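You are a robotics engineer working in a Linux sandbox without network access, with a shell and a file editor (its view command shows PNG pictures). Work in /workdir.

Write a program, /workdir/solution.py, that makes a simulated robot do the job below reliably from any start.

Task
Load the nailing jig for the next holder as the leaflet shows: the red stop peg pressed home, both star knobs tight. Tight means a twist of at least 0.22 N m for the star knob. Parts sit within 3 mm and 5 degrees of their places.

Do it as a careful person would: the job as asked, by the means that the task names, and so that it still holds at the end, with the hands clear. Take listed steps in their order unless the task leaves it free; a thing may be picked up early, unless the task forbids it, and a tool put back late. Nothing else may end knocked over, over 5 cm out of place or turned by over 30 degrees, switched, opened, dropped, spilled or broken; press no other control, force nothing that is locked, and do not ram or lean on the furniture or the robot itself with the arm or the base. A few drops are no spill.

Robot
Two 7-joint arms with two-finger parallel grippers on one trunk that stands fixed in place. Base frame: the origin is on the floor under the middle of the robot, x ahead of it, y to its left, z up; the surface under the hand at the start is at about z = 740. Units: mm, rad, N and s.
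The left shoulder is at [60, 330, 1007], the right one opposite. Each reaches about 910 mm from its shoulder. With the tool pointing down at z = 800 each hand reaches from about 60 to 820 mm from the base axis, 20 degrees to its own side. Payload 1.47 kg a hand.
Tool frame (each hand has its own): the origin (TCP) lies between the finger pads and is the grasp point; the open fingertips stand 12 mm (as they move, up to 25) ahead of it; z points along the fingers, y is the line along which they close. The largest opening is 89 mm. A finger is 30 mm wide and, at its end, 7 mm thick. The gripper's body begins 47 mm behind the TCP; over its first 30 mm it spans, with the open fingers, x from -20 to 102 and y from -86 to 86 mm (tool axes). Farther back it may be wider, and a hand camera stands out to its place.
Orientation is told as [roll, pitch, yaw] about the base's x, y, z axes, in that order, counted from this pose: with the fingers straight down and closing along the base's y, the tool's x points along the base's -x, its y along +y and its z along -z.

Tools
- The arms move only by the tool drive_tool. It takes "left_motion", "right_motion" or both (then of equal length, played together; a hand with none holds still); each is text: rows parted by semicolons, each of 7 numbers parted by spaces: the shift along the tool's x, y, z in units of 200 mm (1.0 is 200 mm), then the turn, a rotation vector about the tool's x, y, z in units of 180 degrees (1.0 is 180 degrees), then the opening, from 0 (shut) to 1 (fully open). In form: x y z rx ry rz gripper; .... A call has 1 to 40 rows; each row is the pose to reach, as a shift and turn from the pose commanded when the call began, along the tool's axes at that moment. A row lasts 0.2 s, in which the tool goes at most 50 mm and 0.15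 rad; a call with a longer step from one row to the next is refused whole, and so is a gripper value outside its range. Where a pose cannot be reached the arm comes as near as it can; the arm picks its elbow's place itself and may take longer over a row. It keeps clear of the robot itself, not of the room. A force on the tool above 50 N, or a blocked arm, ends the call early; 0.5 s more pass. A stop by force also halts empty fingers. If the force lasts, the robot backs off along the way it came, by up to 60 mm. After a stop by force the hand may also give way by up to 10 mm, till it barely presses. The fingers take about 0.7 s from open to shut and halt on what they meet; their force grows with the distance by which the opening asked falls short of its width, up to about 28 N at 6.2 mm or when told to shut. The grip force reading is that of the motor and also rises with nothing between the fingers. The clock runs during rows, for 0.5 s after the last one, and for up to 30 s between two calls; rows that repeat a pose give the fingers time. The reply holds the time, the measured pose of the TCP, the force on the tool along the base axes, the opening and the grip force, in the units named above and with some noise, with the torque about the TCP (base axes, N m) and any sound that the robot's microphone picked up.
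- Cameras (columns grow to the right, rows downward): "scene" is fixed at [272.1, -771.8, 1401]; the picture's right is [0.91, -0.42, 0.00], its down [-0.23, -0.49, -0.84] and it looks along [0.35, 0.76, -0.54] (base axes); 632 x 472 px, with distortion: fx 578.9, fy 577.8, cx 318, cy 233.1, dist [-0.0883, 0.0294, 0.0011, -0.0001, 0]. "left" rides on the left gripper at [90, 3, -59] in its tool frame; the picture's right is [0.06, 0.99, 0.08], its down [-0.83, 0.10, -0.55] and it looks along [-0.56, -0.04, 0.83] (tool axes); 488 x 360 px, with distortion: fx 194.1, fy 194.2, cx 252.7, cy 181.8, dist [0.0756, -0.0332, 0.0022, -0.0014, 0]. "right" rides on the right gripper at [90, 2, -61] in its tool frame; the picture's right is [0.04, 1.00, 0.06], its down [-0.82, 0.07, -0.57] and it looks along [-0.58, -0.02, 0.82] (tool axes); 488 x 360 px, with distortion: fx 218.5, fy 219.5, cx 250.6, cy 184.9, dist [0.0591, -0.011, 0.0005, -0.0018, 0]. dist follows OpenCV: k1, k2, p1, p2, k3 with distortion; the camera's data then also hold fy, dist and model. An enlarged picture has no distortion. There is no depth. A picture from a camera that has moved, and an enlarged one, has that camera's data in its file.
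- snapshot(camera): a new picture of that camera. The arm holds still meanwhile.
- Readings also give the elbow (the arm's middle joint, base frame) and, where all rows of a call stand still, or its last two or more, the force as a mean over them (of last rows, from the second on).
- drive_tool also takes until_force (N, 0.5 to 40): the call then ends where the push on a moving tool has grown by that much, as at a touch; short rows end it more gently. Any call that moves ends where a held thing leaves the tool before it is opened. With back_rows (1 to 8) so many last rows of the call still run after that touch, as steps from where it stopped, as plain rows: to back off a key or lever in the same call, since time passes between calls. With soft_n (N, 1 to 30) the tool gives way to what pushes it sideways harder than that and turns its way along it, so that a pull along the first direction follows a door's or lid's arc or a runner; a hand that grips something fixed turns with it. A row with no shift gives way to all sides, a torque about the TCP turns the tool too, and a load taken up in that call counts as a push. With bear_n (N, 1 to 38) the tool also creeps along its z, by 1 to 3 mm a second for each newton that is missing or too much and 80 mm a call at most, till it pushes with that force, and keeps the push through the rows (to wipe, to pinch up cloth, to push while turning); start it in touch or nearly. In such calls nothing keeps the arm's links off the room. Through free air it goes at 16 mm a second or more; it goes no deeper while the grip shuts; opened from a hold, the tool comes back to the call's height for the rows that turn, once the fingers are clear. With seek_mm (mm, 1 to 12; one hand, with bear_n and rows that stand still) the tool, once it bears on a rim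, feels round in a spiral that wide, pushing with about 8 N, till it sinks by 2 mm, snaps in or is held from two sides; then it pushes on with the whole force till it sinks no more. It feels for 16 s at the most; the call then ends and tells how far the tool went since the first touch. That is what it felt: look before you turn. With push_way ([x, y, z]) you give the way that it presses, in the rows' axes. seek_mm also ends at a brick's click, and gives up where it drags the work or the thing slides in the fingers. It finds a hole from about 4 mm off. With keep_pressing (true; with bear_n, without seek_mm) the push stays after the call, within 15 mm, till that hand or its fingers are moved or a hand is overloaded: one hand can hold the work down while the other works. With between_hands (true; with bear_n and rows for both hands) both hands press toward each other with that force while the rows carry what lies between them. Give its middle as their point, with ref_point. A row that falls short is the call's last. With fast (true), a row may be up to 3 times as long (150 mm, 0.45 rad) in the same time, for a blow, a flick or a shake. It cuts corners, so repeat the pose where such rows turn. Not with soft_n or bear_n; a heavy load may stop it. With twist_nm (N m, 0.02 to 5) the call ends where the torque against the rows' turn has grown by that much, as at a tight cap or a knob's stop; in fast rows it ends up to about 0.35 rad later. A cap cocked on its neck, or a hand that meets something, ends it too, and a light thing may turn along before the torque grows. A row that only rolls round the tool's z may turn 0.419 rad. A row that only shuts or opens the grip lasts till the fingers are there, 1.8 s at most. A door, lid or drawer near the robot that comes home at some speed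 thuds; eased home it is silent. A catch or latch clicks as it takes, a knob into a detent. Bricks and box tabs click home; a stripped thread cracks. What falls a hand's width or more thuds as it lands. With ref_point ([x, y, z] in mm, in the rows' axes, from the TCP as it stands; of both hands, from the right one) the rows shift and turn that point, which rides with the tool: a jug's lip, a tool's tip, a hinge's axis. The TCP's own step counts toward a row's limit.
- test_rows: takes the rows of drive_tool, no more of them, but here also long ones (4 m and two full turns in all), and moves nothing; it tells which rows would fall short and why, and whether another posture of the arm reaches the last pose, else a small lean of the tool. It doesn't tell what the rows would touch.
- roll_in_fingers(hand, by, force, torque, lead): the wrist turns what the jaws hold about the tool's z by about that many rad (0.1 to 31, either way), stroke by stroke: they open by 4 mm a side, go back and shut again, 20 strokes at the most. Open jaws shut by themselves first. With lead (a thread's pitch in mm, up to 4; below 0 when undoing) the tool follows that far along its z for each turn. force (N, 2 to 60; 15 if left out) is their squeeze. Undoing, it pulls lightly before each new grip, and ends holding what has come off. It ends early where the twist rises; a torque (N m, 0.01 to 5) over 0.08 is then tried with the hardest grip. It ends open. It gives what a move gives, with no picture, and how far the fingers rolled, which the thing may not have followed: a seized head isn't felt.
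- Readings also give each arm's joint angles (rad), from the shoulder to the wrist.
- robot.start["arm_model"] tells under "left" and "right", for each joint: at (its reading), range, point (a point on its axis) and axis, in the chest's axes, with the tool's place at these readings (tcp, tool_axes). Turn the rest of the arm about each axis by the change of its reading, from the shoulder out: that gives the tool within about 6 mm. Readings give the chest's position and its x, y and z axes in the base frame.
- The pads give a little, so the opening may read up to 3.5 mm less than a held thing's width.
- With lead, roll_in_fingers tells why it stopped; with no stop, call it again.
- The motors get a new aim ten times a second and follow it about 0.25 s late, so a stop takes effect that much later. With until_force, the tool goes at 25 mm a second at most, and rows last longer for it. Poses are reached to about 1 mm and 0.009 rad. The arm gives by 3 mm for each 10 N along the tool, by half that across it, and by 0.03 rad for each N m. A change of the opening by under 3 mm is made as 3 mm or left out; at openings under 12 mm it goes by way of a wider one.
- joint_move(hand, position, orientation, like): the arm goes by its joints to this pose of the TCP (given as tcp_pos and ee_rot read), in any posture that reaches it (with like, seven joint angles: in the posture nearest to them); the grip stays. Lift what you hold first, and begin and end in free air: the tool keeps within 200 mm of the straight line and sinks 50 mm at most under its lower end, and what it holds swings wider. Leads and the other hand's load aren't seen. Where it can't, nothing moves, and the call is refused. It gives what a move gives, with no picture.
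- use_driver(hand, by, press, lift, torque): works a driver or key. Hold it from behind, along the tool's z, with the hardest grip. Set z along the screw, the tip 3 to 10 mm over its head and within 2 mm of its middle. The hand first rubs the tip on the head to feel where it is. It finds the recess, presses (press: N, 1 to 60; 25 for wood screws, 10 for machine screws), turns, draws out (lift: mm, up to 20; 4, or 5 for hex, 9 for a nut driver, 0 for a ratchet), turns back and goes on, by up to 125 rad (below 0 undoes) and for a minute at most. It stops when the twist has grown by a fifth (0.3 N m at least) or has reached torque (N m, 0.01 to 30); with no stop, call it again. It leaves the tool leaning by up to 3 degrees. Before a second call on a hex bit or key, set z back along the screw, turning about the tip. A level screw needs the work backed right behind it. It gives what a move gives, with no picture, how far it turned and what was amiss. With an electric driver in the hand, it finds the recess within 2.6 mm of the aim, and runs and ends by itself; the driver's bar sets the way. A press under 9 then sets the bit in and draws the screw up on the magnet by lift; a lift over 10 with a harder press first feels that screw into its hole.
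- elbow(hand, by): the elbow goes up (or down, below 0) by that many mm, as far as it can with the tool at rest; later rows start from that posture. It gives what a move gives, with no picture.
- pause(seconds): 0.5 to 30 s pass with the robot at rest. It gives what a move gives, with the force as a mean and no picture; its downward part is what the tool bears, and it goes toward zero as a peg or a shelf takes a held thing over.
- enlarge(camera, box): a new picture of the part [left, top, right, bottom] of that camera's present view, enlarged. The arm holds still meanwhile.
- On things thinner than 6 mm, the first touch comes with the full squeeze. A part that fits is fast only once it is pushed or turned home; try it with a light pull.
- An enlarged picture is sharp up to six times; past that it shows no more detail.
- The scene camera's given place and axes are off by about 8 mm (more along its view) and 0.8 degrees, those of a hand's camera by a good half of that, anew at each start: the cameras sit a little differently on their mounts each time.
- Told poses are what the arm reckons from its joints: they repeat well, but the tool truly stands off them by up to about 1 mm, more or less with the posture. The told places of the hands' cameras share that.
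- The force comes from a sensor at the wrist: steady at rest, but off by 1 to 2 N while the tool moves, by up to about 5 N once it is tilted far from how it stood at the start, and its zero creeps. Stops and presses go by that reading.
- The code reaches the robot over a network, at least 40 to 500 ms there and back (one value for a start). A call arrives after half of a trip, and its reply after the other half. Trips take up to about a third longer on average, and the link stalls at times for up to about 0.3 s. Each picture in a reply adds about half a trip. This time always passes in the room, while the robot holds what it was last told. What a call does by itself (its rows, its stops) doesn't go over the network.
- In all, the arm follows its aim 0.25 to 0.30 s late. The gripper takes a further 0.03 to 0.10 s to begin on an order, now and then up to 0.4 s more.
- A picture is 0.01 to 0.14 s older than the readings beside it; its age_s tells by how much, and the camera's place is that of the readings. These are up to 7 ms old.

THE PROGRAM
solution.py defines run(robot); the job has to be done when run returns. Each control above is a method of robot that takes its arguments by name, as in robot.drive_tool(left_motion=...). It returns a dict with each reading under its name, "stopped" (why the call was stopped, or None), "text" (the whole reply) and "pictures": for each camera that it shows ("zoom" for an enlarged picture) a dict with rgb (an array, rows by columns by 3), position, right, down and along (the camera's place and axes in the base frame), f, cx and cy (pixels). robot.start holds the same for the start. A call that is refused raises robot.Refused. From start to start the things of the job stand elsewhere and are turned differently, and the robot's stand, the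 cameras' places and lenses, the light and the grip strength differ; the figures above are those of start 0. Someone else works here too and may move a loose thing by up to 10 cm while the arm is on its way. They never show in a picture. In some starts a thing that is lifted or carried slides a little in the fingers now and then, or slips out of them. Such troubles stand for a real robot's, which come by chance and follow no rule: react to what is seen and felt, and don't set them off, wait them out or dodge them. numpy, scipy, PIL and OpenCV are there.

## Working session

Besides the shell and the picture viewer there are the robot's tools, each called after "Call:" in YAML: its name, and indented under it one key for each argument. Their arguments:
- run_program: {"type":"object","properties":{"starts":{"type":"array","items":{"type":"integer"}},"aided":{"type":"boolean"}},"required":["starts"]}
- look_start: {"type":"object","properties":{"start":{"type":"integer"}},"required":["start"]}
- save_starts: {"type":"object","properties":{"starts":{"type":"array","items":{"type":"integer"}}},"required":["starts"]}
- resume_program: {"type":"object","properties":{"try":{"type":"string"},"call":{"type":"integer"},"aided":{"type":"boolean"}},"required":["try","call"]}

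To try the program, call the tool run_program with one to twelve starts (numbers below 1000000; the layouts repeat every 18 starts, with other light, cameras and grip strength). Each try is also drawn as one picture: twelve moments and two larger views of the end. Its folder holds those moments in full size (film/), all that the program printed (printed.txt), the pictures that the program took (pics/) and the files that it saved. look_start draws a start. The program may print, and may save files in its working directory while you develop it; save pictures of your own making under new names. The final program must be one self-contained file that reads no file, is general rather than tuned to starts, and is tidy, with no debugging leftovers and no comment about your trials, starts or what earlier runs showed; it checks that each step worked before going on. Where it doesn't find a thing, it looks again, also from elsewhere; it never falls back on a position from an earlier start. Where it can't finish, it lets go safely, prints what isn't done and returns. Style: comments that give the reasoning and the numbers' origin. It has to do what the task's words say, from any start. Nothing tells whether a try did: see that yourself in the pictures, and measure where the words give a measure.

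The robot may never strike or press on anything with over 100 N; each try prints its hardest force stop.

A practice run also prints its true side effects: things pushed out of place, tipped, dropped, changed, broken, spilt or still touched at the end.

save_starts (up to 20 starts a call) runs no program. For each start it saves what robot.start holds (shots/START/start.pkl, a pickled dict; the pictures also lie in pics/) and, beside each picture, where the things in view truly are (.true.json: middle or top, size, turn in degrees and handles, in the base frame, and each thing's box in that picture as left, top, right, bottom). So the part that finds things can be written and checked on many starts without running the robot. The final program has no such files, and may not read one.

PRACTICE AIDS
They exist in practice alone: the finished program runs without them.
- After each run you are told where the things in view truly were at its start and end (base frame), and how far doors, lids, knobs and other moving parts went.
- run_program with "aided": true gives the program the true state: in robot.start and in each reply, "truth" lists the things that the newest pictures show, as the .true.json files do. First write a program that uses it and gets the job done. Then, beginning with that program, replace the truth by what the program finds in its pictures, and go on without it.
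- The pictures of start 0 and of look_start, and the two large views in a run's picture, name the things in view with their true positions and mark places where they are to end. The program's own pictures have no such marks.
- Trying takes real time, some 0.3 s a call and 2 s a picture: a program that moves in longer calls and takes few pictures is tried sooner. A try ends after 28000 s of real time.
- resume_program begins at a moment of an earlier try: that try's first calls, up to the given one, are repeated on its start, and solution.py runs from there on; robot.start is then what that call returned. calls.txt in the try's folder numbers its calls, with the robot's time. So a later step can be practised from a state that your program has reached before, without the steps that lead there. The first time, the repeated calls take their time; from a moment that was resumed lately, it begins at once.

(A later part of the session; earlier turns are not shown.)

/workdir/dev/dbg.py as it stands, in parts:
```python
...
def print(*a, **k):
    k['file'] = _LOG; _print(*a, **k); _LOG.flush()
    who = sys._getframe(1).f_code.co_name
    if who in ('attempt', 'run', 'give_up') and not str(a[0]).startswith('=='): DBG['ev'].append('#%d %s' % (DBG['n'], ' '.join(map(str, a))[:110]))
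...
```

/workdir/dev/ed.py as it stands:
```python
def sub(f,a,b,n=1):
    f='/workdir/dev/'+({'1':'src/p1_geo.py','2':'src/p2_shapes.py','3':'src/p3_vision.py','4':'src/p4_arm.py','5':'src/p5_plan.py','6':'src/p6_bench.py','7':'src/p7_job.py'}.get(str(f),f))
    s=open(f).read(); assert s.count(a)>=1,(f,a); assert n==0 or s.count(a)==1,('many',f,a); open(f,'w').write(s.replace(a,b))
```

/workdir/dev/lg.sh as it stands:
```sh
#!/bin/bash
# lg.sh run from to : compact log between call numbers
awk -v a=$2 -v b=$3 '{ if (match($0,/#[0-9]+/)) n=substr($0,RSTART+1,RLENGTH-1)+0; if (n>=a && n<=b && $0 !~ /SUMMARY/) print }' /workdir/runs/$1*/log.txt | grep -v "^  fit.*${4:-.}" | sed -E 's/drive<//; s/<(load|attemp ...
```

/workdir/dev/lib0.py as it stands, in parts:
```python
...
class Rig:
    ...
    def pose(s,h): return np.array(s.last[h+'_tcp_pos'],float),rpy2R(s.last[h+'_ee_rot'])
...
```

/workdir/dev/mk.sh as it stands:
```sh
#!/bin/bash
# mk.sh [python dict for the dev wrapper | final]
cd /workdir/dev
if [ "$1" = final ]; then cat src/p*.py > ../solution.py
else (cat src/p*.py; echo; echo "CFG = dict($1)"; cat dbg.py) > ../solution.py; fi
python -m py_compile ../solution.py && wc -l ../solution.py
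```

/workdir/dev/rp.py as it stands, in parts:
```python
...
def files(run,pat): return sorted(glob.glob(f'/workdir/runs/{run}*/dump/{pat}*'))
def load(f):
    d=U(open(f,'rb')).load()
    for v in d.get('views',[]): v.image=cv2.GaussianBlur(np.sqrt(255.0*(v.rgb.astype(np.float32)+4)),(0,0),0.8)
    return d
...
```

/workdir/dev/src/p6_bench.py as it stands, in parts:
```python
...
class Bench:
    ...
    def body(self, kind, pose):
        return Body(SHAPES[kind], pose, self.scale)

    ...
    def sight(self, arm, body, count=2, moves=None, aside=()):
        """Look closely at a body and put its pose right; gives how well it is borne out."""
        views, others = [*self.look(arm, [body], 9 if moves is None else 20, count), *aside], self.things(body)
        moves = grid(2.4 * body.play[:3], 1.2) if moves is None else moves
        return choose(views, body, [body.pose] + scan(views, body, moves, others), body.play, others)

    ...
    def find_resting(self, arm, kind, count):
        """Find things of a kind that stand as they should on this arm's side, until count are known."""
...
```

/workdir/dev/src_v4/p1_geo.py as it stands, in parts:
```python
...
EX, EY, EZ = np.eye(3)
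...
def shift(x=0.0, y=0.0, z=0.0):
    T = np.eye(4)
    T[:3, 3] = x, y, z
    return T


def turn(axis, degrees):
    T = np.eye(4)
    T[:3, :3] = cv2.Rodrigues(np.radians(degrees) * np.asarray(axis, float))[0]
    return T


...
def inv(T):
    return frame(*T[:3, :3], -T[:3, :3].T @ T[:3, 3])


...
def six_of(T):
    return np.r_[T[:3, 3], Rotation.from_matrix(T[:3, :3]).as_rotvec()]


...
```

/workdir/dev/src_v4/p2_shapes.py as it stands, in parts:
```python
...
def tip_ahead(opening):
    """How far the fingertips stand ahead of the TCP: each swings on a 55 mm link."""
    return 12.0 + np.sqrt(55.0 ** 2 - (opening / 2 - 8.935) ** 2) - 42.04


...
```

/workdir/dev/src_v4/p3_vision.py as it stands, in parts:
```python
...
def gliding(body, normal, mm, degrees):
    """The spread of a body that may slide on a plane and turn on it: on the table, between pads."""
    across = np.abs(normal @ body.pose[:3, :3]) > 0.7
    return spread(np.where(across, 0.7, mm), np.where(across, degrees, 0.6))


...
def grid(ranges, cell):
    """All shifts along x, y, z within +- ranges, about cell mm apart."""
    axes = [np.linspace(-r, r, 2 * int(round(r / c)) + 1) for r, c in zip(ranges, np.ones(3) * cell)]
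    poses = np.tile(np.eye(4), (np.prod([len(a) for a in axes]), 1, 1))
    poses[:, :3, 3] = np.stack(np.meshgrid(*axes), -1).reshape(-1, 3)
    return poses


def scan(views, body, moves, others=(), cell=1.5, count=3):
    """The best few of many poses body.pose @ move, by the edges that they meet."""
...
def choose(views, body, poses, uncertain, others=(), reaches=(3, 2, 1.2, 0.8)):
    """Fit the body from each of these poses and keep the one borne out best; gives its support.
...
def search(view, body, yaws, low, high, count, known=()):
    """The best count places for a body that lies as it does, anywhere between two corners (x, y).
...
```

```bash
cd /workdir/dev; W=170 ./lg.sh 027_start31 172 262 | grep -v scour; echo; W=170 ./lg.sh 027_start35 160 200
```

```text
 #172 t302 l go<size_up<pick [618.7 165.2 903.8] yaw -67.6 tilt 0.9 F [0.4 -0.5 0.3] op 31.9 
 see #174 sight face 0.78 at [601. 205.8 794.] yaw 111.8 moved [-0.02 0.49 -1.26] [0.44 -0.58 0.47] 
 #175 t304 l go<take<pick [617.5 163.2 881.7] yaw -68.1 tilt 1.0 F [0.5 -0.4 0.4] op 31.9 uf5 
 see #177 sight face 0.87 at [600.8 205.7 794.1] yaw 111.7 moved [-0.1 0.1 -0.15] [-0.04 -0.1 0.01] 
 #178 t305 l go<take<pick [616.7 163.9 876.5] yaw -68.1 tilt 1.0 F [0.6 -0.2 0.2] op 31.9 uf5 
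 #179 t308 l feel<take<pick [617.4 163.9 846.6] yaw -68.1 tilt 1.1 F [0.5 -0.5 0.3] op 31.9 uf5 
 #180 t309 l open_to<take<pick [617.4 164.1 846.9] yaw -68.1 tilt 1.0 F [0.5 0. 0.6] op 7.7 
 #181 t311 l go<pick<fetch [617.3 164.2 887.4] yaw -68.1 tilt 1.0 F [0.4 -0.4 -0.4] op 7.7 uf35 
 WAY placing None cpu 0.0
 WAY passing ('right', 'cost 3.7', 'w 84.1 op 88.8', 'tips', array([22. , 0. , -2.3]), 'tilt 48 yaw -15') cpu 3.4
 #182 t316 l go<travel<visit [617.6 164.6 975.3] yaw -68.1 tilt 1.0 F [0.7 -0.4 -0.2] op 7.7 
 #183 t318 l go<travel<visit [617.4 164.6 1023.] yaw -68.1 tilt 1.0 F [0.4 -0.3 -0.4] op 7.7 
 #184 t322 l swing<travel<visit<hand_over [497.9 45.7 1005.4] yaw 169.1 tilt 43.9 F [0.4 -0.4 -0.2] op 7.7 
 #185 t323 l go<hand_over [497.5 44.6 957.] yaw 169.1 tilt 43.9 F [0.5 -0.2 0.1] op 7.7 
 #186 t324 r open_to<hand_over [449.7 -250.2 1069.8] yaw 45.3 tilt 28.0 F [0.7 0. -0.7] op 88.4 
 #187 t326 r swing<hand_over [529.1 -89.1 1010.7] yaw -14.6 tilt 47.8 F [1.2 -0.8 -1.4] op 88.4 
 see #189 sight face 0.62 at [540.4 2.7 926.7] yaw -15.3 moved [-0.33 2.6 -2.25] [-0.73 -0.65 -0.34] 
 #190 t330 r go<take<hand_over [548.8 -34.8 961.] yaw -15.2 tilt 47.6 F [1.7 -1. -1.5] op 88.4 uf5 
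 see #192 sight face 0.69 at [540.5 2.9 926.4] yaw -14.6 moved [0.05 -0.01 -0.41] [-0.1 0.98 -0.01] 
 #193 t331 r go<take<hand_over [551.4 -31.3 956.7] yaw -14.7 tilt 47.1 F [1.1 -0.6 -1.5] op 88.4 uf5 
 #194 t334 r feel<take<hand_over [558.9 -10.8 936.7] yaw -14.7 tilt 47.1 F [1.3 -0.7 -1.5] op 88.4 uf5 
 #195 t335 r open_to<take<hand_over [558.9 -11.4 936.6] yaw -14.7 tilt 47.0 F [0.9 -1.3 -1.4] op 84.0 
 #196 t336 l open_to<release<hand_over [497.9 45.6 957.5] yaw 169.2 tilt 43.8 F [0.6 -0.3 0.5] op 22.0 
 #197 t338 l go<release<hand_over [497.8 72.5 986.5] yaw 169.2 tilt 43.8 F [0.5 -0.2 0.3] op 22.0 
 #198 t340 l go<hand_over [498.1 121.2 1037.3] yaw 169.2 tilt 43.8 F [0.6 -0.3 0.2] op 22.0 
 WAY placing ('right', 'cost 3.7', 'w 84.1 op 88.8', 'tips', array([22. , 0. , -2.3]), 'tilt 0 yaw -97') cpu 0.1
 #199 t344 l swing<travel<park<visit [450.4 249.8 1069.6] yaw -44.9 tilt 28.0 F [0.5 -0.4 0.5] op 22.0 
 #200 t345 r go<travel<visit [558.9 -11. 964.1] yaw -14.7 tilt 47.0 F [1.2 -0.6 -1.7] op 84.0 
 #201 RAISED joint_move [660.3874532950607, -91.08569324848415, 922.8162274019127] [558.9 -11. 964.1] it found no way there; nothing moved
 #202 t349 r swing<swing<travel<visit [602.1 -0.7 953.5] yaw 137.3 tilt 30.7 F [0.7 -0.5 -1.1] op 84.0 
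 #203 t352 r swing<swing<travel<visit [660.2 -91.3 922.5] yaw -96.6 tilt 0.1 F [-0.1 0.3 -0.4] op 83.2 
 see #207 measure face 0.49 at [663.4 -64.1 909.6] yaw -97.0 moved [-4.99 0.02 -0.75] [-0.27 -1.91 -0.5] 
Could not seat the face slat: it has slid too far to be seated in the way that was meant.
 #208 t356 l recover<run [450.6 249.7 1069.7] yaw -45.0 tilt 28.0 F [0.5 -0.3 0.4] op 22.0 {'seconds': 1.5} 
== step 4 seat the face slat call #208 cpu 112
 WAY placing None cpu 0.0
 WAY passing None cpu 2.0
 #209 t362 r swing<travel<visit<put_down [489.7 -272.8 893.9] yaw 90.5 tilt 1.7 F [-0.1 0.1 -0.2] op 82.5 
 #210 t366 r go<put_down [489.8 -272.2 798.9] yaw 90.6 tilt 1.7 F [0. 0.1 -0.5] op 82.5 uf4 
 #211 t373 r feel<put_down [490.4 -272.2 760.2] yaw 90.6 tilt 1.8 F [-0.4 0.2 0.9] op 82.5 uf4 r29 TOUCH
 #212 t374 r open_to<release<put_down [490.5 -272.2 760.2] yaw 90.6 tilt 1.8 F [-0.2 0.2 0.4] op 88.9 
 #213 t376 r go<release<put_down [490. -271. 799.7] yaw 90.6 tilt 1.8 F [-0.5 0.1 0.1] op 88.9 
Could not seat the face slat: as it was held it could not be seated.
 #214 t378 l recover<run [450.5 249.8 1069.7] yaw -45.0 tilt 28.0 F [0.4 -0.2 0.2] op 22.0 {'seconds': 1.5} 
 #215 t381 r go<recover [490.3 -269.1 850.5] yaw 90.6 tilt 1.8 F [0.1 0. 0.1] op 88.9 uf10 
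== step 4 seat the face slat call #215 cpu 114
 #216 t382 r go<travel<visit [489.4 -269.4 890.4] yaw 90.6 tilt 1.8 F [0. 0.2 0.3] op 88.9 
 see #229 sight face 0.68 at [490.5 -304. 747.9] yaw 90.4 moved [0.14 -0.03 0.15] [0.15 -0.44 0.14] 
 WAY straight ('right', 'cost 4.2', 'w 84.1 op 88.8', 'tips', array([22. , 0. , -2.3]), 'tilt 1 yaw -90') cpu 0.2
 #230 t399 r swing<travel<pick<fetch [491.7 -282. 890.8] yaw -89.8 tilt 1.4 F [-0.2 0.1 0.1] op 88.9 
 #231 t400 r open_to<pick<fetch [491.6 -282.1 891.1] yaw -89.7 tilt 1.4 F [-0.2 0.1 0.2] op 88.9 
 see #233 sight face 0.79 at [491.1 -304.8 745.3] yaw 90.5 moved [-0.76 -0.7 -2.51] [-0.66 0.84 0.12] 
 #234 t405 r go<take<pick [491.1 -282.5 791.8] yaw -89.2 tilt 1.3 F [-0.1 0. 0.2] op 88.9 uf5 
 see #236 sight face 0.76 at [491.1 -305.4 746.3] yaw 90.5 moved [-0.67 0.06 0.91] [-0.9 -0.51 -0.05] 
 #237 t406 r go<take<pick [491. -282.9 787.9] yaw -89.8 tilt 0.7 F [-0.1 0.1 0.3] op 88.9 uf5 
 #238 t410 r feel<take<pick [491.3 -283.2 757.9] yaw -89.8 tilt 0.7 F [-0.1 0.3 0.2] op 88.9 uf5 
 #239 t411 r open_to<take<pick [491.4 -283.4 759.3] yaw -89.4 tilt 0.4 F [0.4 1.6 2.7] op 84.0 
 #240 t414 r go<pick<fetch [491. -283.5 797.8] yaw -89.4 tilt 0.4 F [0. 0.1 -0.4] op 84.0 uf35 
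 WAY placing ('right', 'cost 4.2', 'w 84.1 op 88.8', 'tips', array([22. , 0. , -2.3]), 'tilt 0 yaw 83') cpu 0.0
 #241 t416 r go<travel<visit [490.6 -283.3 895.7] yaw -89.4 tilt 0.4 F [-0.1 0.1 -0.6] op 84.0 
 #242 t420 r swing<travel<visit<lower [660.8 -91. 895.1] yaw 83.5 tilt 0.2 F [0. 0.2 -0.3] op 84.0 
 see #246 measure face 0.51 at [663.5 -68.5 882.6] yaw -96.7 moved [-0.75 0.12 0.7] [0.34 0.03 -0.09] 
 #247 t424 r go<lower [660. -91.2 873.3] yaw 83.5 tilt 0.2 F [0.1 0.3 -0.4] op 84.0 uf5 
 see #251 measure face 0.55 at [662.7 -68.7 860.9] yaw -96.8 moved [0.01 0.01 0.05] [0.08 -0.05 -0.08] 
 #252 t426 r go<lower [660. -91.3 873.4] yaw 83.5 tilt 0.2 F [0.2 0.2 -0.3] op 84.0 uf5 
 #253 t430 r feel<lower [660.7 -91.2 853.2] yaw 84.0 tilt 0.2 F [0.4 0.4 0.7] op 84.0 uf5 r16 TOUCH
 #254 t432 r open_to<release [660. -91.3 853.4] yaw 84.0 tilt 0.2 F [-0.2 0.2 0.] op 88.9 
 #255 t434 r go<release [660.6 -91. 893.8] yaw 84.0 tilt 0.2 F [-0.1 0.2 0.] op 88.9 
 see #259 examine face 0.56 at [662.5 -69.4 840.5] yaw -96.5 moved [0.84 -0.27 0.09] [0.26 0.31 -0.19] 
 EXAMINE #259 face slat (array([0.91, 0.15, 0.08]), '0.6')
== step 5 seat the stop peg call #259 cpu 121
 WAY straight ('right', 'cost 0.0', 'w 40.1 op 64.1', 'tips', array([0. , 0. , 61.2]), 'tilt 0 yaw 0') cpu 0.3
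 #260 t441 r swing<travel<pick<fetch [508. 59.3 890.5] yaw 0.5 tilt 0.1 F [0. 0.2 0.] op 88.9 
 #261 t442 r open_to<pick<fetch [507.9 59.3 890.5] yaw 0.5 tilt 0.1 F [0. 0.2 0.1] op 64.0 

 see #160 sight face 0.57 at [659.3 276.5 787.3] yaw -105.0 moved [1.31 -1.46 -0.05] [0.42 0.26 -0.05] 
 #161 t293 l go<take<pick [665.9 304.7 863.8] yaw -104.9 tilt 10.8 F [-0.7 0.2 -0.4] op 31.5 uf5 
 #162 t297 l feel<take<pick [664.7 298.4 833.7] yaw -105.0 tilt 11.1 F [-0.7 0.3 -0.6] op 31.5 uf5 
 #163 t298 l open_to<take<pick [664.6 298.6 833.9] yaw -105.0 tilt 11.1 F [-1. 0.6 0.3] op 7.6 
 #164 t301 l go<pick<fetch [665.1 299.6 874.4] yaw -105.0 tilt 11.1 F [-0.6 0. -1.] op 7.6 uf35 
 WAY placing None cpu 0.0
 WAY passing ('right', 'cost 1.8', 'w 81.3 op 88.8', 'tips', array([22. , 0. , -2.2]), 'tilt 58 yaw -21') cpu 3.6
 #165 t306 l go<travel<visit [665.2 298.9 965.] yaw -105.0 tilt 11.1 F [-0.7 0.1 -0.9] op 7.6 
 #166 t310 l swing<travel<visit<hand_over [526.3 30.1 962.1] yaw -12.8 tilt 33.0 F [-1. -0.1 -1.2] op 7.6 
 #167 t311 l go<hand_over [526.6 30.3 962.] yaw -12.9 tilt 33.0 F [-1. -0.2 -1.2] op 7.6 
 #168 t312 r open_to<hand_over [449.9 -249.9 1069.8] yaw 45.3 tilt 28.1 F [-0.8 -0.2 -0.2] op 88.8 
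 #169 t314 r swing<hand_over [528.5 -106.6 984.1] yaw -20.8 tilt 58.1 F [-0.9 -0.6 -0.3] op 88.8 
 see #171 sight face 0.64 at [537. 2.5 924.] yaw -22.4 moved [-3.33 2.29 -0.26] [0.95 -1.38 -0.01] 
 #172 t319 r go<take<hand_over [543. -43.7 946.8] yaw -22.4 tilt 59.3 F [-1. -0.4 0.] op 88.8 uf5 
 see #174 sight face 0.64 at [536.7 2.4 924.1] yaw -21.8 moved [-0.23 -0.04 0.13] [-0.46 1.12 -0.65] 
 #175 t321 r go<take<hand_over [545.3 -40.1 943.8] yaw -21.9 tilt 58.8 F [-0.8 -0.4 -0.2] op 88.8 uf5 
 #176 t324 r feel<take<hand_over [553.7 -15.8 928.7] yaw -22.0 tilt 58.8 F [-0.8 -0.2 -0.2] op 88.8 uf5 
 #177 t327 r open_to<take<hand_over [553.7 -16.1 928.9] yaw -22.0 tilt 58.8 F [-1.4 -0.6 -0.1] op 82.1 
 #178 t328 l open_to<release<hand_over [526.7 30.3 962.] yaw -12.9 tilt 33.0 F [-1.1 0.1 -0.8] op 21.6 
 #179 t330 l go<release<hand_over [525.9 52.2 995.7] yaw -12.9 tilt 33.1 F [-0.7 -0.2 -0.8] op 21.6 
 #180 t332 l go<hand_over [526.2 90.7 1054.3] yaw -12.8 tilt 33.1 F [-0.8 -0.3 -0.9] op 21.6 
 WAY placing ('right', 'cost 1.8', 'w 81.3 op 88.8', 'tips', array([22. , 0. , -2.2]), 'tilt 0 yaw -90') cpu 0.1
 #181 t334 l swing<travel<park<visit [449.8 250.4 1069.9] yaw -45.0 tilt 28.1 F [-1.2 0.4 0.3] op 21.6 
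 #182 t335 r go<travel<visit [553.8 -16. 956.3] yaw -22.0 tilt 58.8 F [-0.7 -0.7 -0.8] op 82.1 
 #183 RAISED joint_move [671.919795046899, -20.231323912248744, 923.4598980714628] [553.8 -16. 956.3] it found no way there; nothing moved
 #184 t340 r swing<swing<travel<visit [598. 51.7 963.3] yaw 143.7 tilt 40.9 F [-0.4 -0.6 -0.1] op 81.2 
 #185 RAISED joint_move [671.919795046899, -20.231323912248744, 923.4598980714628] [598. 51.7 963.3] it found no way there; nothing moved
 #186 t342 r swing<swing<swing<travel [626.7 31. 936.9] yaw -154.2 tilt 22.1 F [-0.7 -0.4 -0.5] op 81.2 
 #187 t345 r swing<swing<swing<travel [671.3 -20.5 922.9] yaw -90.2 tilt 0.4 F [-0.3 -0.3 -0.5] op 81.2 
 see #191 measure face 0.51 at [671.5 5.7 908.2] yaw -90.8 moved [-4.1 0.19 -1.69] [-0.46 0.23 -0.7] 
Could not seat the face slat: it has slid too far to be seated in the way that was meant.
 #192 t350 l recover<run [449.9 249.6 1070.1] yaw -45.0 tilt 27.9 F [-0.7 0.3 -0.2] op 21.6 {'seconds': 1.5} 
== step 4 seat the face slat call #192 cpu 42
 WAY placing None cpu 0.0
 WAY passing None cpu 4.4
 #193 t358 r swing<travel<visit<put_down [489.9 -274.7 895.2] yaw 90.6 tilt 0.8 F [-0.6 -0.3 -0.6] op 81.2 
 #194 t363 r go<put_down [489.9 -273.8 799.9] yaw 90.7 tilt 0.7 F [-0.7 -0.4 -0.5] op 81.2 uf4 
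 #195 t370 r feel<put_down [490.1 -273.7 757.8] yaw 90.7 tilt 0.6 F [-0.8 -0.7 0.4] op 81.2 uf4 r32 TOUCH
 #196 t372 r open_to<release<put_down [490.1 -273.7 757.8] yaw 90.7 tilt 0.6 F [-0.5 -0.7 0.] op 88.8 
 #197 t374 r go<release<put_down [490.7 -274.1 798.2] yaw 90.7 tilt 0.6 F [-0.7 -0.5 0.3] op 88.8 
Could not seat the face slat: as it was held it could not be seated.
 #198 t376 l recover<run [449.9 249.6 1070.1] yaw -45.0 tilt 27.9 F [-0.8 0.8 -0.1] op 21.6 {'seconds': 1.5} 
 #199 t379 r go<recover [490.4 -274.6 847.4] yaw 90.7 tilt 0.7 F [-0.7 -0.1 -0.2] op 88.8 uf10 
== step 4 seat the face slat call #199 cpu 46
 #200 t381 r go<travel<visit [490.6 -274.4 889.4] yaw 90.7 tilt 0.7 F [-0.7 -0.4 -0.4] op 88.8 
```

```bash
cd /workdir/dev; cat rp.py; cat lib0.py | head -40; grep -h "measure" ../runs/02[67]*/log.txt | grep "see #" | sed -E 's/.*measure ([a-z]+) ([0-9.]+) .*moved \[([^]]*)\] \[([^]]*)\].*/\1 \2 \3 \4/' | awk '{m=sqrt($3*$3+$4*$4+$5*$5); r=sqrt($6*$6+$7*$7+$8*$8); if (m>2.2||r>2.5||$2<0.48) print}' | sort | column -c 200
```

```text
# replay helpers
import sys,glob,pickle,time
exec(''.join(open(f).read() for f in sorted(glob.glob('/workdir/dev/src/p*.py'))))
from util import mont
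np.set_printoptions(precision=2,suppress=True,linewidth=170)
class U(pickle.Unpickler):
    def persistent_load(s,p):
        if p in('none','robot'): return None
        if isinstance(p,tuple): return np.zeros(p[1],np.uint8) if p[0]=='zeros' else cv2.imdecode(np.frombuffer(p[1],np.uint8),1)
        return SHAPES[p[2:]] if p[0]=='S' else globals()[p[2:]]
def files(run,pat): return sorted(glob.glob(f'/workdir/runs/{run}*/dump/{pat}*'))
def load(f):
    d=U(open(f,'rb')).load()
    for v in d.get('views',[]): v.image=cv2.GaussianBlur(np.sqrt(255.0*(v.rgb.astype(np.float32)+4)),(0,0),0.8)
    return d
def draw(v,bodies,others=(),sc=1):
    im=cv2.resize((255*(v.rgb/255)**.8).astype(np.uint8),None,fx=sc,fy=sc,interpolation=cv2.INTER_CUBIC)
    for b in bodies:
        for p in (v.visible(b,[*bodies,*others],2.)[2]+.5)*sc-.5: cv2.circle(im,(int(p[0]*16),int(p[1]*16)),8,(0,255,255),-1,cv2.LINE_AA,4)
    return im
import time, pickle
import numpy as np
import cv2
from scipy.spatial.transform import Rotation as Rot
R0=np.diag([-1.,1.,-1.])
def rpy2R(r): return Rot.from_euler('xyz',r).as_matrix()@R0
def R2rpy(R): return Rot.from_matrix(R@R0).as_euler('xyz')
def rot(axis,deg): return Rot.from_rotvec(np.radians(deg)*np.asarray(axis,float)/np.linalg.norm(axis)).as_matrix()
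X,Y,Z=np.eye(3)
def down(yaw): return rot(Z,yaw)@R0
class Rig:
    def __init__(s,robot):
        s.robot=robot; s.last=robot.start; s.cmd={}; s.grip={}; s.shots=[]
        for h in('left','right'):
            s.cmd[h]=s.pose(h); s.grip[h]=min(1,s.last[h+'_opening']/88.8)
        s.cam={}
        for h in ('left','right'):
            p=robot.start['pictures'].get(h)
            if p is None: continue
            P,R=s.pose(h)
            s.cam[h]=(R.T@(p['position']-P),R.T@np.c_[p['right'],p['down'],p['along']])
    def pose(s,h): return np.array(s.last[h+'_tcp_pos'],float),rpy2R(s.last[h+'_ee_rot'])
    def call(s,name,**k):
        t=time.time(); r=getattr(s.robot,name)(**k); s.dt=time.time()-t
        if 'left_tcp_pos' in r: s.last=r
        return r
    def rows(s,h,path,step=45,astep=0.14):
        P0,Q0=s.cmd[h]; out=[]; P,Q=P0,Q0
        for p,R,g in path:
            rv=Rot.from_matrix(Q.T@R).as_rotvec()
            n=max(1,int(np.ceil(max(np.linalg.norm(p-P)/step,np.linalg.norm(rv)/astep))))
            for i in range(1,n+1):
                out.append((P+(p-P)*i/n,Q@Rot.from_rotvec(rv*i/n).as_matrix(),g))
            P,Q=np.array(p,float),R
        return out
    def text(s,h,rows):
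        P0,Q0=s.cmd[h]
        return ';'.join(' '.join('%.5f'%v for v in [*(Q0.T@(p-P0)/200),*(Rot.from_matrix(Q0.T@R).as_rotvec()/np.pi),g]) for p,R,g in rows)
    def move(s,h,p=None,R=None,g=None,step=45,astep=0.14,hold=0,quiet=False,**k):
        p=s.cmd[h][0] if p is None else np.array(p,float); R=s.cmd[h][1] if R is None else Rbash: column: command not found
```

```bash
cd /workdir/dev; cat > ms.py <<'E'
import re,glob,sys,numpy as np
for f in sorted(glob.glob('/workdir/runs/%s*/log.txt'%sys.argv[1])):
    for l in open(f):
        g=re.search(r'see #(\d+) (measure|sight) (\w+) (\S+) .*moved \[(.*?)\] \[(.*?)\]',l)
        if not g or g.group(3) in('block','rack'): continue
        m=np.array(g.group(5).split(),float); r=np.array(g.group(6).split(),float); s=float(g.group(4))
        if g.group(2)=='measure' and (np.linalg.norm(m)>2.5 or np.linalg.norm(r)>2.5 or s<.46): print(f.split('/')[3],g.group(1),g.group(2),g.group(3),s,m,r)
E
python ms.py '02[67]'
cat > t.py <<'E'
from rp import *
d=load(files('027_start29','166')[0]); b=d['body']; views=d['views']
giver=[a for a in views[0].tools if a is not views[0].arm][0]
tool=views[0].tools[giver]; p0=d['poses'][0]
L=inv(tool)@p0
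pads=shift(0,0,tip_ahead(7)-7)
t=time.time()
moves=np.concatenate([shift(0,0,9)@grid((13.5,0,15),1.5)@pads@turn(EY,p)@inv(pads) for p in range(-14,15,2)])
b.pose=p0
ps=scan(views,b,inv(L)@moves@L,d['others'])
print(choose(views,b,[p0]+ps,d['uncertain'],d['others']),time.time()-t)
D=six_of(inv(pads)@inv(tool)@b.pose@inv(L)@pads); print(D[:3],np.degrees(D[3:]))
E
python t.py
```

```text
026_start21 130 measure side 0.67 [-2.4   4.09 -0.11] [-0.07  0.56 -0.44]
026_start24 289 measure guide 0.65 [ 0.59 -0.5  -6.92] [ 0.76 -1.3   0.02]
026_start25 95 measure side 0.4 [ -1.17 -11.01  -0.31] [ 0.49 -0.64  2.05]
026_start25 101 measure side 0.55 [ 1.18 -5.48 -0.06] [-0.1  -0.11 -5.44]
026_start25 135 measure side 0.66 [-0.51 -5.2  -0.19] [-0.2  -0.2   1.82]
026_start26 95 measure side 0.69 [-0.46 -4.71  0.07] [-0.18  0.14  0.93]
026_start30 133 measure side 0.48 [-2.15  1.7   0.34] [0.55 1.3  0.3 ]
027_start18 130 measure side 0.45 [-2.65  0.96 -0.86] [ 0.07  0.32 -1.3 ]
027_start18 136 measure side 0.48 [-2.   -1.5  -0.36] [ 0.04  0.44 -0.41]
027_start18 144 measure side 0.44 [ 0.66 -0.08 -0.06] [ 0.12 -0.1  -0.18]
027_start20 95 measure side 0.55 [-1.85  2.74 -0.29] [ 0.19  0.03 -0.69]
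027_start22 357 measure knob 0.64 [-0.49 -0.16  1.43] [-0.63  0.66 50.66]
027_start27 65 measure core 0.4 [ 0.09 -0.22 -1.43] [0.24 0.37 0.1 ]
027_start27 95 measure side 0.53 [-4.71  2.75 -0.29] [ 0.03 -0.14 -0.2 ]
027_start27 332 measure guide 0.67 [ -0.11  -0.   -10.48] [-0.01 -1.69 -0.05]
027_start29 95 measure side 0.6 [-0.62 -7.07  0.08] [0.14 0.29 1.49]
027_start31 118 measure side 0.47 [ 1.9  -3.42  0.01] [-0.02  0.06  1.71]
027_start31 207 measure face 0.49 [-4.99  0.02 -0.75] [-0.27 -1.91 -0.5 ]
027_start32 96 measure side 0.62 [-1.67  2.26  0.03] [-0.08  0.19 -0.6 ]
027_start32 131 measure side 0.62 [-3.08  1.73 -0.06] [ 0.3  -0.1  -0.28]
027_start35 141 measure side 0.49 [-0.3  -3.57 -0.2 ] [ 0.15 -0.05 -0.32]
027_start35 191 measure face 0.51 [-4.1   0.19 -1.69] [-0.46  0.23 -0.7 ]
027_start37 106 measure core 0.45 [-0.    0.05  0.01] [ 0.11 -0.04 -0.07]
0.76778084 0.18093538284301758
[-5.48 -0.2  22.79] [ 1.87 -5.11  0.79]
```

```bash
cd /workdir/dev; cat > e.py <<'E'
from ed import sub
sub(7,'''        """How the load may have slid and swung between the pads; held by tapered edges, also turned."""
        pads = shift(0, 0, tip_ahead(arm.opening) - 7)
        moves = [grid((12, 0, 10), 1.5) @ pads @ turn(EY, pitch) @ turn(EZ, roll) @ inv(pads)
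                 for pitch in range(-14, 15, 2) for roll in (range(-4, 5, 2) if arm.opening > 42 else [0])]
''','''        """How the load may have slid between the pads, out to their very tips, and swung; held by
        tapered edges, also turned."""
        pads, shifts = shift(0, 0, tip_ahead(arm.opening) - 7), shift(0, 0, 9) @ grid((13.5, 0, 16.5), 1.5)
        moves = [shifts @ pads @ turn(EY, pitch) @ turn(EZ, roll) @ inv(pads)
                 for pitch in range(-18, 19, 2) for roll in (range(-4, 5, 2) if arm.opening > 42 else [0])]
''')
sub(6,'''        yaws = {"peg": [0.0], "knob": range(0, 60, 6), "block": range(0, 90, 5), "rack": range(-180, 0, 4)}
''','''        yaws = {"peg": [0.0], "knob": range(0, 60, 6), "rack": range(-180, 0, 4)}
''')
sub(6,'''                self.loose.append(body)

    def find_racked''','''                self.loose.append(body)
                if kind == "peg":
                    self.find_block(arm, body)

    def find_block(self, arm, peg):
        """The peg stands in the middle of a block; find how that is turned."""
        self.loose = [body for body in self.loose if body.kind != "block"]
        block = self.body("block", shift(*peg.pose[:2, 3], self.table))
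        block.play = gliding(block, EZ, 2, 4)
        self.sight(arm, block, 1, np.concatenate([grid((3, 3, 0), 1.5) @ turn(EZ, yaw) for yaw in range(0, 90, 3)]))
        self.loose.append(block)

    def find_racked''')
sub(7,'''        self.find_resting(self.left, "block", 1)
''','')
E
python e.py; ./mk.sh ""; sed -n 1,200p src/p2_shapes.py
```

```text
2089 ../solution.py


# --------------------------------------------------------------------------
# The things. Sizes are measured from enlarged pictures; all things share one scale, which is
# found anew on the jig. Tapered parts have x toward the narrow end, and z up.
# --------------------------------------------------------------------------
UPRIGHT = frame(EX, EZ, -EY, [0, 0, 0])    # stands an outline up in the x-z plane
ACROSS = frame(EY, EZ, EX, [0, 0, 0])      # stands it up in the y-z plane
TAPER = 4.72                               # of the jig, core, face slat and guide, each side
PLATE_THICK = 18.3
STUD_X, STUD_TOP = 72.6, 96.2
PEG_HOLE = (0.0, -62.8)
SLAT_THICK = 7.55
SIDE_TOP = 73.35                           # the side slats' level edge, over the plate
SIDE_TAPER, SIDE_HALF, FACE_HALF = 3.6, 27.99, 41.89
CORE_BODY, CORE_TOP, CORE_HANDLE = 40.3, 59.0, 21.6
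GUIDE_THICK, GUIDE_TOP, GUIDE_HANDLE = 6.0, 28.0, 18.0
KNOB_TOP = 17.1
PEG_TOP, PEG_HEAD, PEG_TIP = 84.1, 39.4, 13.0     # from its shoulder, which rests on the hole's rim
BLOCK_TOP = 21.8
SLOT_PITCH, SLOT_FLOOR = 45.47, 8.0


def side_frame(side):
    """Along the core's flank, on the far (+1) or the near (-1) side of the jig."""
    return shift(0, side * 33.75, 0) @ turn(EZ, -side * TAPER)


def jig_shape():
    """Origin: the middle of the plate's top; y runs toward the two pins."""
    shape = Shape().prism(oblong(125.87, 85.81), -PLATE_THICK, 0)
    for x, y in oblong(111.05, 70.71):
        shape.mark(circle(3.09), shift(x, y, 0.3))
    shape.mark(circle(6.09), shift(*PEG_HOLE, 0))
    ramp = [(-75.73, 0), (78.23, 0), (78.23, 27.21), (-75.73, 7.82)]
    stop = [(-89.15, 0), (-75.67, 0), (-75.67, 17.94), (-78.02, 23.15), (-89.15, 23.15)]
    fence = np.array([(8.62, 0), (18.56, 0), (18.56, 38.34), (10.82, 38.34), (8.62, 34.2)])
    core_stop = np.array([(61.14, 0), (66.72, 0), (66.72, 9.07), (63.0, 9.07), (61.14, 5.87)])
    for s in (-1, 1):
        shape.prism(ramp, *sorted([0, -s * 8.75]), side_frame(s) @ UPRIGHT)
        shape.prism(stop, *sorted([s * 0.77, -s * 9.41]), side_frame(s) @ UPRIGHT)
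        shape.prism((fence * (s, 1))[::s], -62.9, 62.16, side_frame(s) @ ACROSS)
        shape.prism((core_stop * (s, 1))[::s], -14.17, 14.17, UPRIGHT)
        shape.lathe([(3.85, 0), (3.85, STUD_TOP - 1.9), (3.02, STUD_TOP)], shift(s * STUD_X))
    for along in (-46.58, 44.5):
        shape.lathe([(3.98, 35.3), (3.98, 83.7), (1.5, 89.0)],
                    side_frame(1) @ shift(along, 12.94), round_rings=(0, 1))
    return shape


def tapered(length, width, degrees=TAPER):
    rise = np.tan(np.radians(degrees)) * length
    return mirrored([(-length, -width - rise), (length, -width + rise)])


def add_handle(shape, length, width, low, high, radius):
    """A bar with rounded corners and top edges."""
    def ring(inset, z):
        arc = np.radians([0, 30, 60, 90])
        return level(np.concatenate([
            corner + (radius - inset) * np.c_[np.cos(arc + a), np.sin(arc + a)]
            for corner, a in zip(oblong(length - radius, width - radius),
                                 np.radians([180, 270, 0, 90]))]), z)
    rings = [ring(0, low)] + [ring(radius * i, high - radius * d) for i, d in
                              ((0, 1), (0.134, 0.5), (0.5, 0.134), (0.95, 0))]
    return shape.loft(rings, smooth=range(16), round_rings=(1, 2, 4))


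def core_shape():
    rings = [level(tapered(60.52 - inset, 33.43 - inset), z)
             for inset, z in ((1.9, 0), (0, 3.5), (0, CORE_BODY - 4.1), (2.0, CORE_BODY))]
    return add_handle(Shape().loft(rings), 40.42, CORE_HANDLE / 2, CORE_BODY, CORE_TOP, 2.4)


def guide_shape():
    shape = Shape().prism(tapered(86.75, 41.5), 0, GUIDE_THICK)
    for s in (-1, 1):
        shape.mark(circle(4.62), shift(s * STUD_X, 0, GUIDE_THICK))
        for t in (-1, 1):
            shape.mark(circle(2.93), shift(s * 50.43, t * (37.59 - s * 4.15), GUIDE_THICK + 0.2))
    return add_handle(shape, 24.0, GUIDE_HANDLE / 2, GUIDE_THICK, GUIDE_TOP, 3.0)


def slat_shape(length, width, degrees, ears, notch_x, notch_y):
    """A tapered board with a notch in each end; origin in its middle, z through its thickness."""
    (_, wide), (_, narrow) = tapered(length, width, degrees)[:2]
    outline = mirrored([(notch_x[0], -notch_y[0]), (-length, wide + ears[0]), (-length, wide),
                        (length, narrow), (length, narrow + ears[1]), (notch_x[1], -notch_y[1])])
    shape = Shape().prism(outline, -SLAT_THICK / 2, SLAT_THICK / 2)
    # Seen edge on, only the short edges tell where a slat ends: they count threefold.
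    shape.edges += shape.edges[-len(outline):] * 2
    shape.smooth += [False] * len(outline) * 2
    return shape


def knob_shape():
    """Six lobes, one of them along x."""
    def star(inset, z):
        radius = 17.28 + 1.83 * np.cos(np.arange(72) * np.pi / 6) - inset
        return level(radius[:, None] * circle(1.0, 72), z)
    shape = Shape().loft([star(0, 6.9), star(0, KNOB_TOP - 1.2), star(0.88, KNOB_TOP)],
                         smooth=True, round_rings=(1,))
    top = shift(0, 0, KNOB_TOP)
    shape.rivals = [turn(EZ, yaw) @ side for side in (np.eye(4), top @ turn(EX, 180))
                    for yaw in range(0, 60, 10)][1:]
    return shape.lathe([(9.0, 0), (9.0, 6.9)]).mark(circle(4.28), top).mark(circle(4.28), turn(EX, 180))


def peg_shape():
    profile = [(9.06, 0), (9.06, 42.7), (PEG_HEAD / 2, 58.75), (PEG_HEAD / 2, 80.9), (17.3, PEG_TOP)]
    return Shape().lathe(profile, round_rings=(2,)).lathe([(6.0, -PEG_TIP), (6.0, 0)])


def rack_shape():
    shape = Shape().prism(oblong(93.1, 65.69), 0, 23.6)
    for slot in (-1, 0, 1):
        shape.mark(oblong(83.04, 4.73), shift(0, slot * SLOT_PITCH, 23.6))
    return shape


def tip_ahead(opening):
    """How far the fingertips stand ahead of the TCP: each swings on a 55 mm link."""
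    return 12.0 + np.sqrt(55.0 ** 2 - (opening / 2 - 8.935) ** 2) - 42.04


@lru_cache(maxsize=200)
def finger_shape(opening):
    """Pad, plate and rib of both fingers, in the tool frame."""
    def blade(width, end, radius):
        arc = np.radians([0, 30, 60, 90])
        corner = np.c_[width - radius * (1 - np.cos(arc)), end - radius * (1 - np.sin(arc))]
        return np.r_[[(-width, -44), (width, -44)], corner, corner[::-1] * (-1, 1)]
    shape = Shape()
    for half_turn in (0, 180):
        place = turn(EZ, half_turn) @ shift(0, -opening / 2, tip_ahead(opening)) @ UPRIGHT
        for outline, inner, outer in ((blade(14.57, -1.09, 2.7), 0, 1.97),
                                      (blade(15.89, 0, 3.6), 1.97, 6.88),
                                      (blade(7.93, -8.4, 4.75), 6.88, 10.76)):
            shape.prism(outline, inner, outer, place, smooth=range(2, 10))
    return shape


@lru_cache(maxsize=200)
def hand_shape(opening):
    """Roughly the knuckles, the palm, the wrist and the box on its back."""
    root, half = tip_ahead(opening) - 38.0, opening / 2
    shape = Shape()
    for half_turn in (0, 180):
        knuckle = [(half, root), (half + 16, root), (half + 38, root - 24), (62, -80), (0, -80)]
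        shape.prism(knuckle[::-1], -18, 18, turn(EZ, half_turn) @ ACROSS)
    shape.prism(oblong(20, 36), -76, -47).prism(oblong(40, 56), -250, -76)
    return shape.prism(oblong(11, 24), -140, -85, shift(-50))


def camera_shape(x, y, z):
    """The hand's camera with its lens at this place, and the bracket that runs to the wrist."""
    outline = [(x + 14, z + 11), (x - 15, z - 6), (40, -150), (40, -190), (x + 38, z - 25)]
    return Shape().prism(outline, -18, 18, shift(0, y, 0) @ UPRIGHT)


SHAPES = {
    "jig": jig_shape(), "core": core_shape(), "guide": guide_shape(), "knob": knob_shape(),
    "peg": peg_shape(), "rack": rack_shape(),
    "leaflet": Shape().prism(oblong(210, 1), 0, 330),
    "block": Shape().prism(oblong(26.25, 26.25), 0, BLOCK_TOP),
    "side": slat_shape(76.69, SIDE_HALF, SIDE_TAPER, (3.5, 3.3), (-65.8, 65.8), (17.59, 10.29)),
    "face": slat_shape(79.65, FACE_HALF, TAPER, (5.5, 5.2), (-66.56, 65.91), (27.0, 16.2)),
}
KINDS = {shape: kind for kind, shape in SHAPES.items()}
```

```bash
cd /workdir/dev; W=170 ./lg.sh 027_start31 74 135; grep -c RAISED ../runs/02[67]*/log.txt
```

```text
 #74 t146 r go<travel<park [664. -69. 902.] yaw -96.6 tilt 1.0 F [-0.1 0.1 0.1] op 46.0 
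 #75 t150 r swing<travel<park<pick [450.4 -249.9 1070.6] yaw 44.9 tilt 28.0 F [0.7 0.1 -0.8] op 46.0 
 #76 t152 l go<travel<pick [447.1 227. 1070.3] yaw -44.9 tilt 28.2 F [0.3 -0.2 0.3] op 88.9 
 #77 t154 l swing<travel<pick<fetch [619.8 256. 893.6] yaw -67.3 tilt 12.9 F [0.3 -0.3 0.2] op 88.9 
 #78 t156 l go<travel<pick [623.1 278.2 893.8] yaw -67.3 tilt 12.9 F [0.3 -0.4 0.3] op 88.9 uf8 
 #79 t158 l open_to<pick<fetch [623.2 278.1 893.7] yaw -67.3 tilt 12.9 F [0.2 -0.4 0.1] op 31.9 
 #80 t162 l go<size_up<pick [549.2 247. 905.2] yaw -67.4 tilt 12.9 F [0.4 -0.2 0.] op 31.9 uf8 
 #82 t164 l go<size_up<pick [623.6 278.7 892.7] yaw -67.3 tilt 12.9 F [0.3 -0.3 0.3] op 31.9 
 see #84 sight side 0.74 at [645.6 220.8 780.2] yaw -67.8 moved [1.46 0.67 0.07] [0.66 -0.14 0.31] 
 #85 t166 l go<take<pick [623.5 276.7 851.4] yaw -67.4 tilt 13.3 F [0.1 -0.2 0.5] op 31.9 uf5 
 see #87 sight side 0.80 at [645. 221.5 780.6] yaw -67.7 moved [-0.88 0.32 0.22] [0.18 0.06 0.07] 
 #88 t168 l go<take<pick [622.9 276.4 845.6] yaw -67.5 tilt 12.9 F [0.3 -0.3 0.3] op 31.9 uf5 
 #89 t170 l feel<take<pick [625. 270.2 816.6] yaw -67.6 tilt 13.3 F [0.2 -0.1 0.2] op 31.9 uf5 
 #90 t172 l open_to<take<pick [625.1 270.3 816.6] yaw -67.5 tilt 13.3 F [0.5 -0.2 0.3] op 7.7 
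 #91 t174 l go<pick<fetch [625.7 270.1 857.5] yaw -67.5 tilt 13.3 F [0.2 -0.2 -0.3] op 7.7 uf35 
 WAY placing None cpu 0.0
 WAY passing ('right', 'cost 1.2', 'w 7.7 op 31.7', 'tips', array([1. , 16.5, 0.]), 'tilt 28 yaw 90') cpu 4.5
 #92 t180 l go<travel<visit [625.6 270.3 943.7] yaw -67.5 tilt 13.2 F [0.2 -0.3 -0.3] op 7.7 
 #93 t181 l go<travel<visit [623.3 255.2 943.8] yaw -67.5 tilt 13.3 F [0.4 -0.2 -0.2] op 7.7 
 #94 t183 l swing<travel<visit<hand_over [539.1 43.7 947.1] yaw -89.8 tilt 21.9 F [0.2 -0.3 0.1] op 7.7 
 #95 t185 l go<travel<visit [540.3 56.9 947.7] yaw -89.9 tilt 21.9 F [0.4 -0.4 -0.2] op 7.7 uf8 
 #96 t186 l go<hand_over [540.1 57. 947.5] yaw -89.9 tilt 21.9 F [0.4 -0.3 -0.2] op 7.7 
 #97 t187 r open_to<hand_over [449.7 -249.6 1070.] yaw 45.0 tilt 28.0 F [0.8 0. -0.6] op 31.9 
 #98 t189 r swing<hand_over [540.2 -62. 1053.9] yaw 90.0 tilt 28.0 F [0.1 -0.5 -0.7] op 31.9 
 #99 t193 r go<size_up<hand_over [460.3 -62.4 1054.4] yaw 89.9 tilt 28.1 F [0.7 -0.4 -0.5] op 31.9 uf8 
 #101 t194 r go<size_up<hand_over [540.5 -63.1 1054.3] yaw 89.9 tilt 28.0 F [0.6 -0.3 -0.6] op 31.9 
 see #103 sight side 0.71 at [540.2 1.9 918.6] yaw -89.9 moved [-2.52 -0.89 -0.3] [0.43 0.24 -0.43] 
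 #104 t199 r go<take<hand_over [539.3 -25.8 987.6] yaw 90.0 tilt 28.5 F [0.6 -0.4 -0.4] op 31.9 uf5 
 see #106 sight side 0.66 at [539.8 2.1 918.7] yaw -89.9 moved [-0.16 0.14 0.36] [-0.14 -0.01 -0.04] 
 #107 t200 r go<take<hand_over [539.5 -23.4 983.7] yaw 90.0 tilt 28.5 F [0.6 -0.6 -0.4] op 31.9 uf5 
 #108 t203 r feel<take<hand_over [539.7 -9.6 956.9] yaw 90.0 tilt 28.5 F [0.6 -0.4 -0.5] op 31.9 uf5 
 #109 t204 r open_to<take<hand_over [539.9 -9.7 956.9] yaw 90.4 tilt 28.5 F [1.3 -0.3 -0.5] op 7.7 
 #110 t206 l open_to<release<hand_over [539.8 57.3 947.] yaw -89.9 tilt 21.9 F [0.3 -0.5 0.2] op 22.0 
 #111 t208 l go<release<hand_over [540.5 73. 983.8] yaw -89.8 tilt 21.9 F [0.3 -0.4 0.] op 22.0 
 #112 t210 l go<hand_over [540.4 99.6 1049.4] yaw -89.8 tilt 21.9 F [0. -0.4 0.1] op 22.0 
 WAY placing ('right', 'cost 1.2', 'w 7.7 op 31.7', 'tips', array([1. , 16.5, 0.]), 'tilt 30 yaw 79') cpu 0.1
 #113 t211 l swing<travel<park<visit [450.1 250.1 1070.2] yaw -45.1 tilt 28.1 F [0.4 -0.4 0.2] op 22.0 
 #114 t214 r swing<travel<visit<lower [698.4 -85.2 955.] yaw 78.7 tilt 30.3 F [0.9 -0.4 -1.2] op 7.7 
 see #118 measure side 0.47 at [700.4 -74.5 913.9] yaw -101.3 moved [1.9 -3.42 0.01] [-0.02 0.06 1.71] 
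 #119 t219 r go<lower [698.3 -83.9 887.6] yaw 78.9 tilt 31.2 F [0.8 -0.4 -1.1] op 7.7 uf5 
 see #123 measure side 0.50 at [700.7 -72.1 847.] yaw -101.2 moved [-0.44 0.35 -0.05] [0.12 0.03 -0.39] 
 #124 t222 r go<lower [699.4 -84.4 887.2] yaw 78.9 tilt 31.2 F [0.7 -0.2 -1.1] op 7.7 uf5 
 #125 t228 r feel<lower [699.3 -84.7 850.1] yaw 78.9 tilt 31.3 F [0.7 0.2 -0.3] op 7.7 uf5 r28 TOUCH
 #126 t229 r open_to<release [698.8 -84.2 849.3] yaw 78.7 tilt 30.9 F [0.7 -0.4 -0.9] op 31.9 
 #127 t231 r go<release [694.8 -104.8 884.2] yaw 78.7 tilt 30.9 F [0.8 -0.4 -1.] op 31.9 
 see #131 examine side 0.65 at [701.9 -71.7 808.6] yaw -101.1 moved [-1.15 -0.74 0.15] [-0.03 0.1 -0.25] 
 EXAMINE #131 far side slat (array([-0.94, 0.59, -0.47]), '0.5')
== step 3 seat the near side slat call #131 cpu 93
 WAY straight ('left', 'cost 0.0', 'w 7.7 op 31.7', 'tips', array([0.4, 6.5, 0.]), 'tilt 7 yaw 112') cpu 0.2
 #132 t234 r go<travel<park [694.6 -104.6 905.5] yaw 78.7 tilt 30.8 F [0.6 -0.3 -1.1] op 31.9 
 #133 t236 r swing<travel<park<pick [450. -250.1 1070.9] yaw 45.2 tilt 28.1 F [1.1 0. -0.8] op 31.9 
 #134 t240 l swing<travel<pick<fetch [685.9 247.7 904.8] yaw 112.4 tilt 7.1 F [0.4 0. 0.4] op 22.0 
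 #135 t242 l open_to<pick<fetch [685.8 247.7 904.6] yaw 112.5 tilt 7.1 F [0.5 -0.2 0.4] op 31.9 
../runs/026_start20/log.txt:0
../runs/026_start21/log.txt:2
../runs/026_start22/log.txt:0
../runs/026_start24/log.txt:3
../runs/026_start25/log.txt:3
../runs/026_start26/log.txt:2
../runs/026_start27/log.txt:0
../runs/026_start28/log.txt:2
../runs/026_start29/log.txt:0
../runs/026_start30/log.txt:1
../runs/026_start31/log.txt:0
../runs/026_start37/log.txt:0
../runs/027_start18/log.txt:2
../runs/027_start20/log.txt:2
../runs/027_start22/log.txt:1
../runs/027_start23/log.txt:1
../runs/027_start27/log.txt:2
../runs/027_start29/log.txt:0
../runs/027_start31/log.txt:1
../runs/027_start32/log.txt:2
../runs/027_start33/log.txt:2
../runs/027_start34/log.txt:5
../runs/027_start35/log.txt:5
../runs/027_start37/log.txt:3
```

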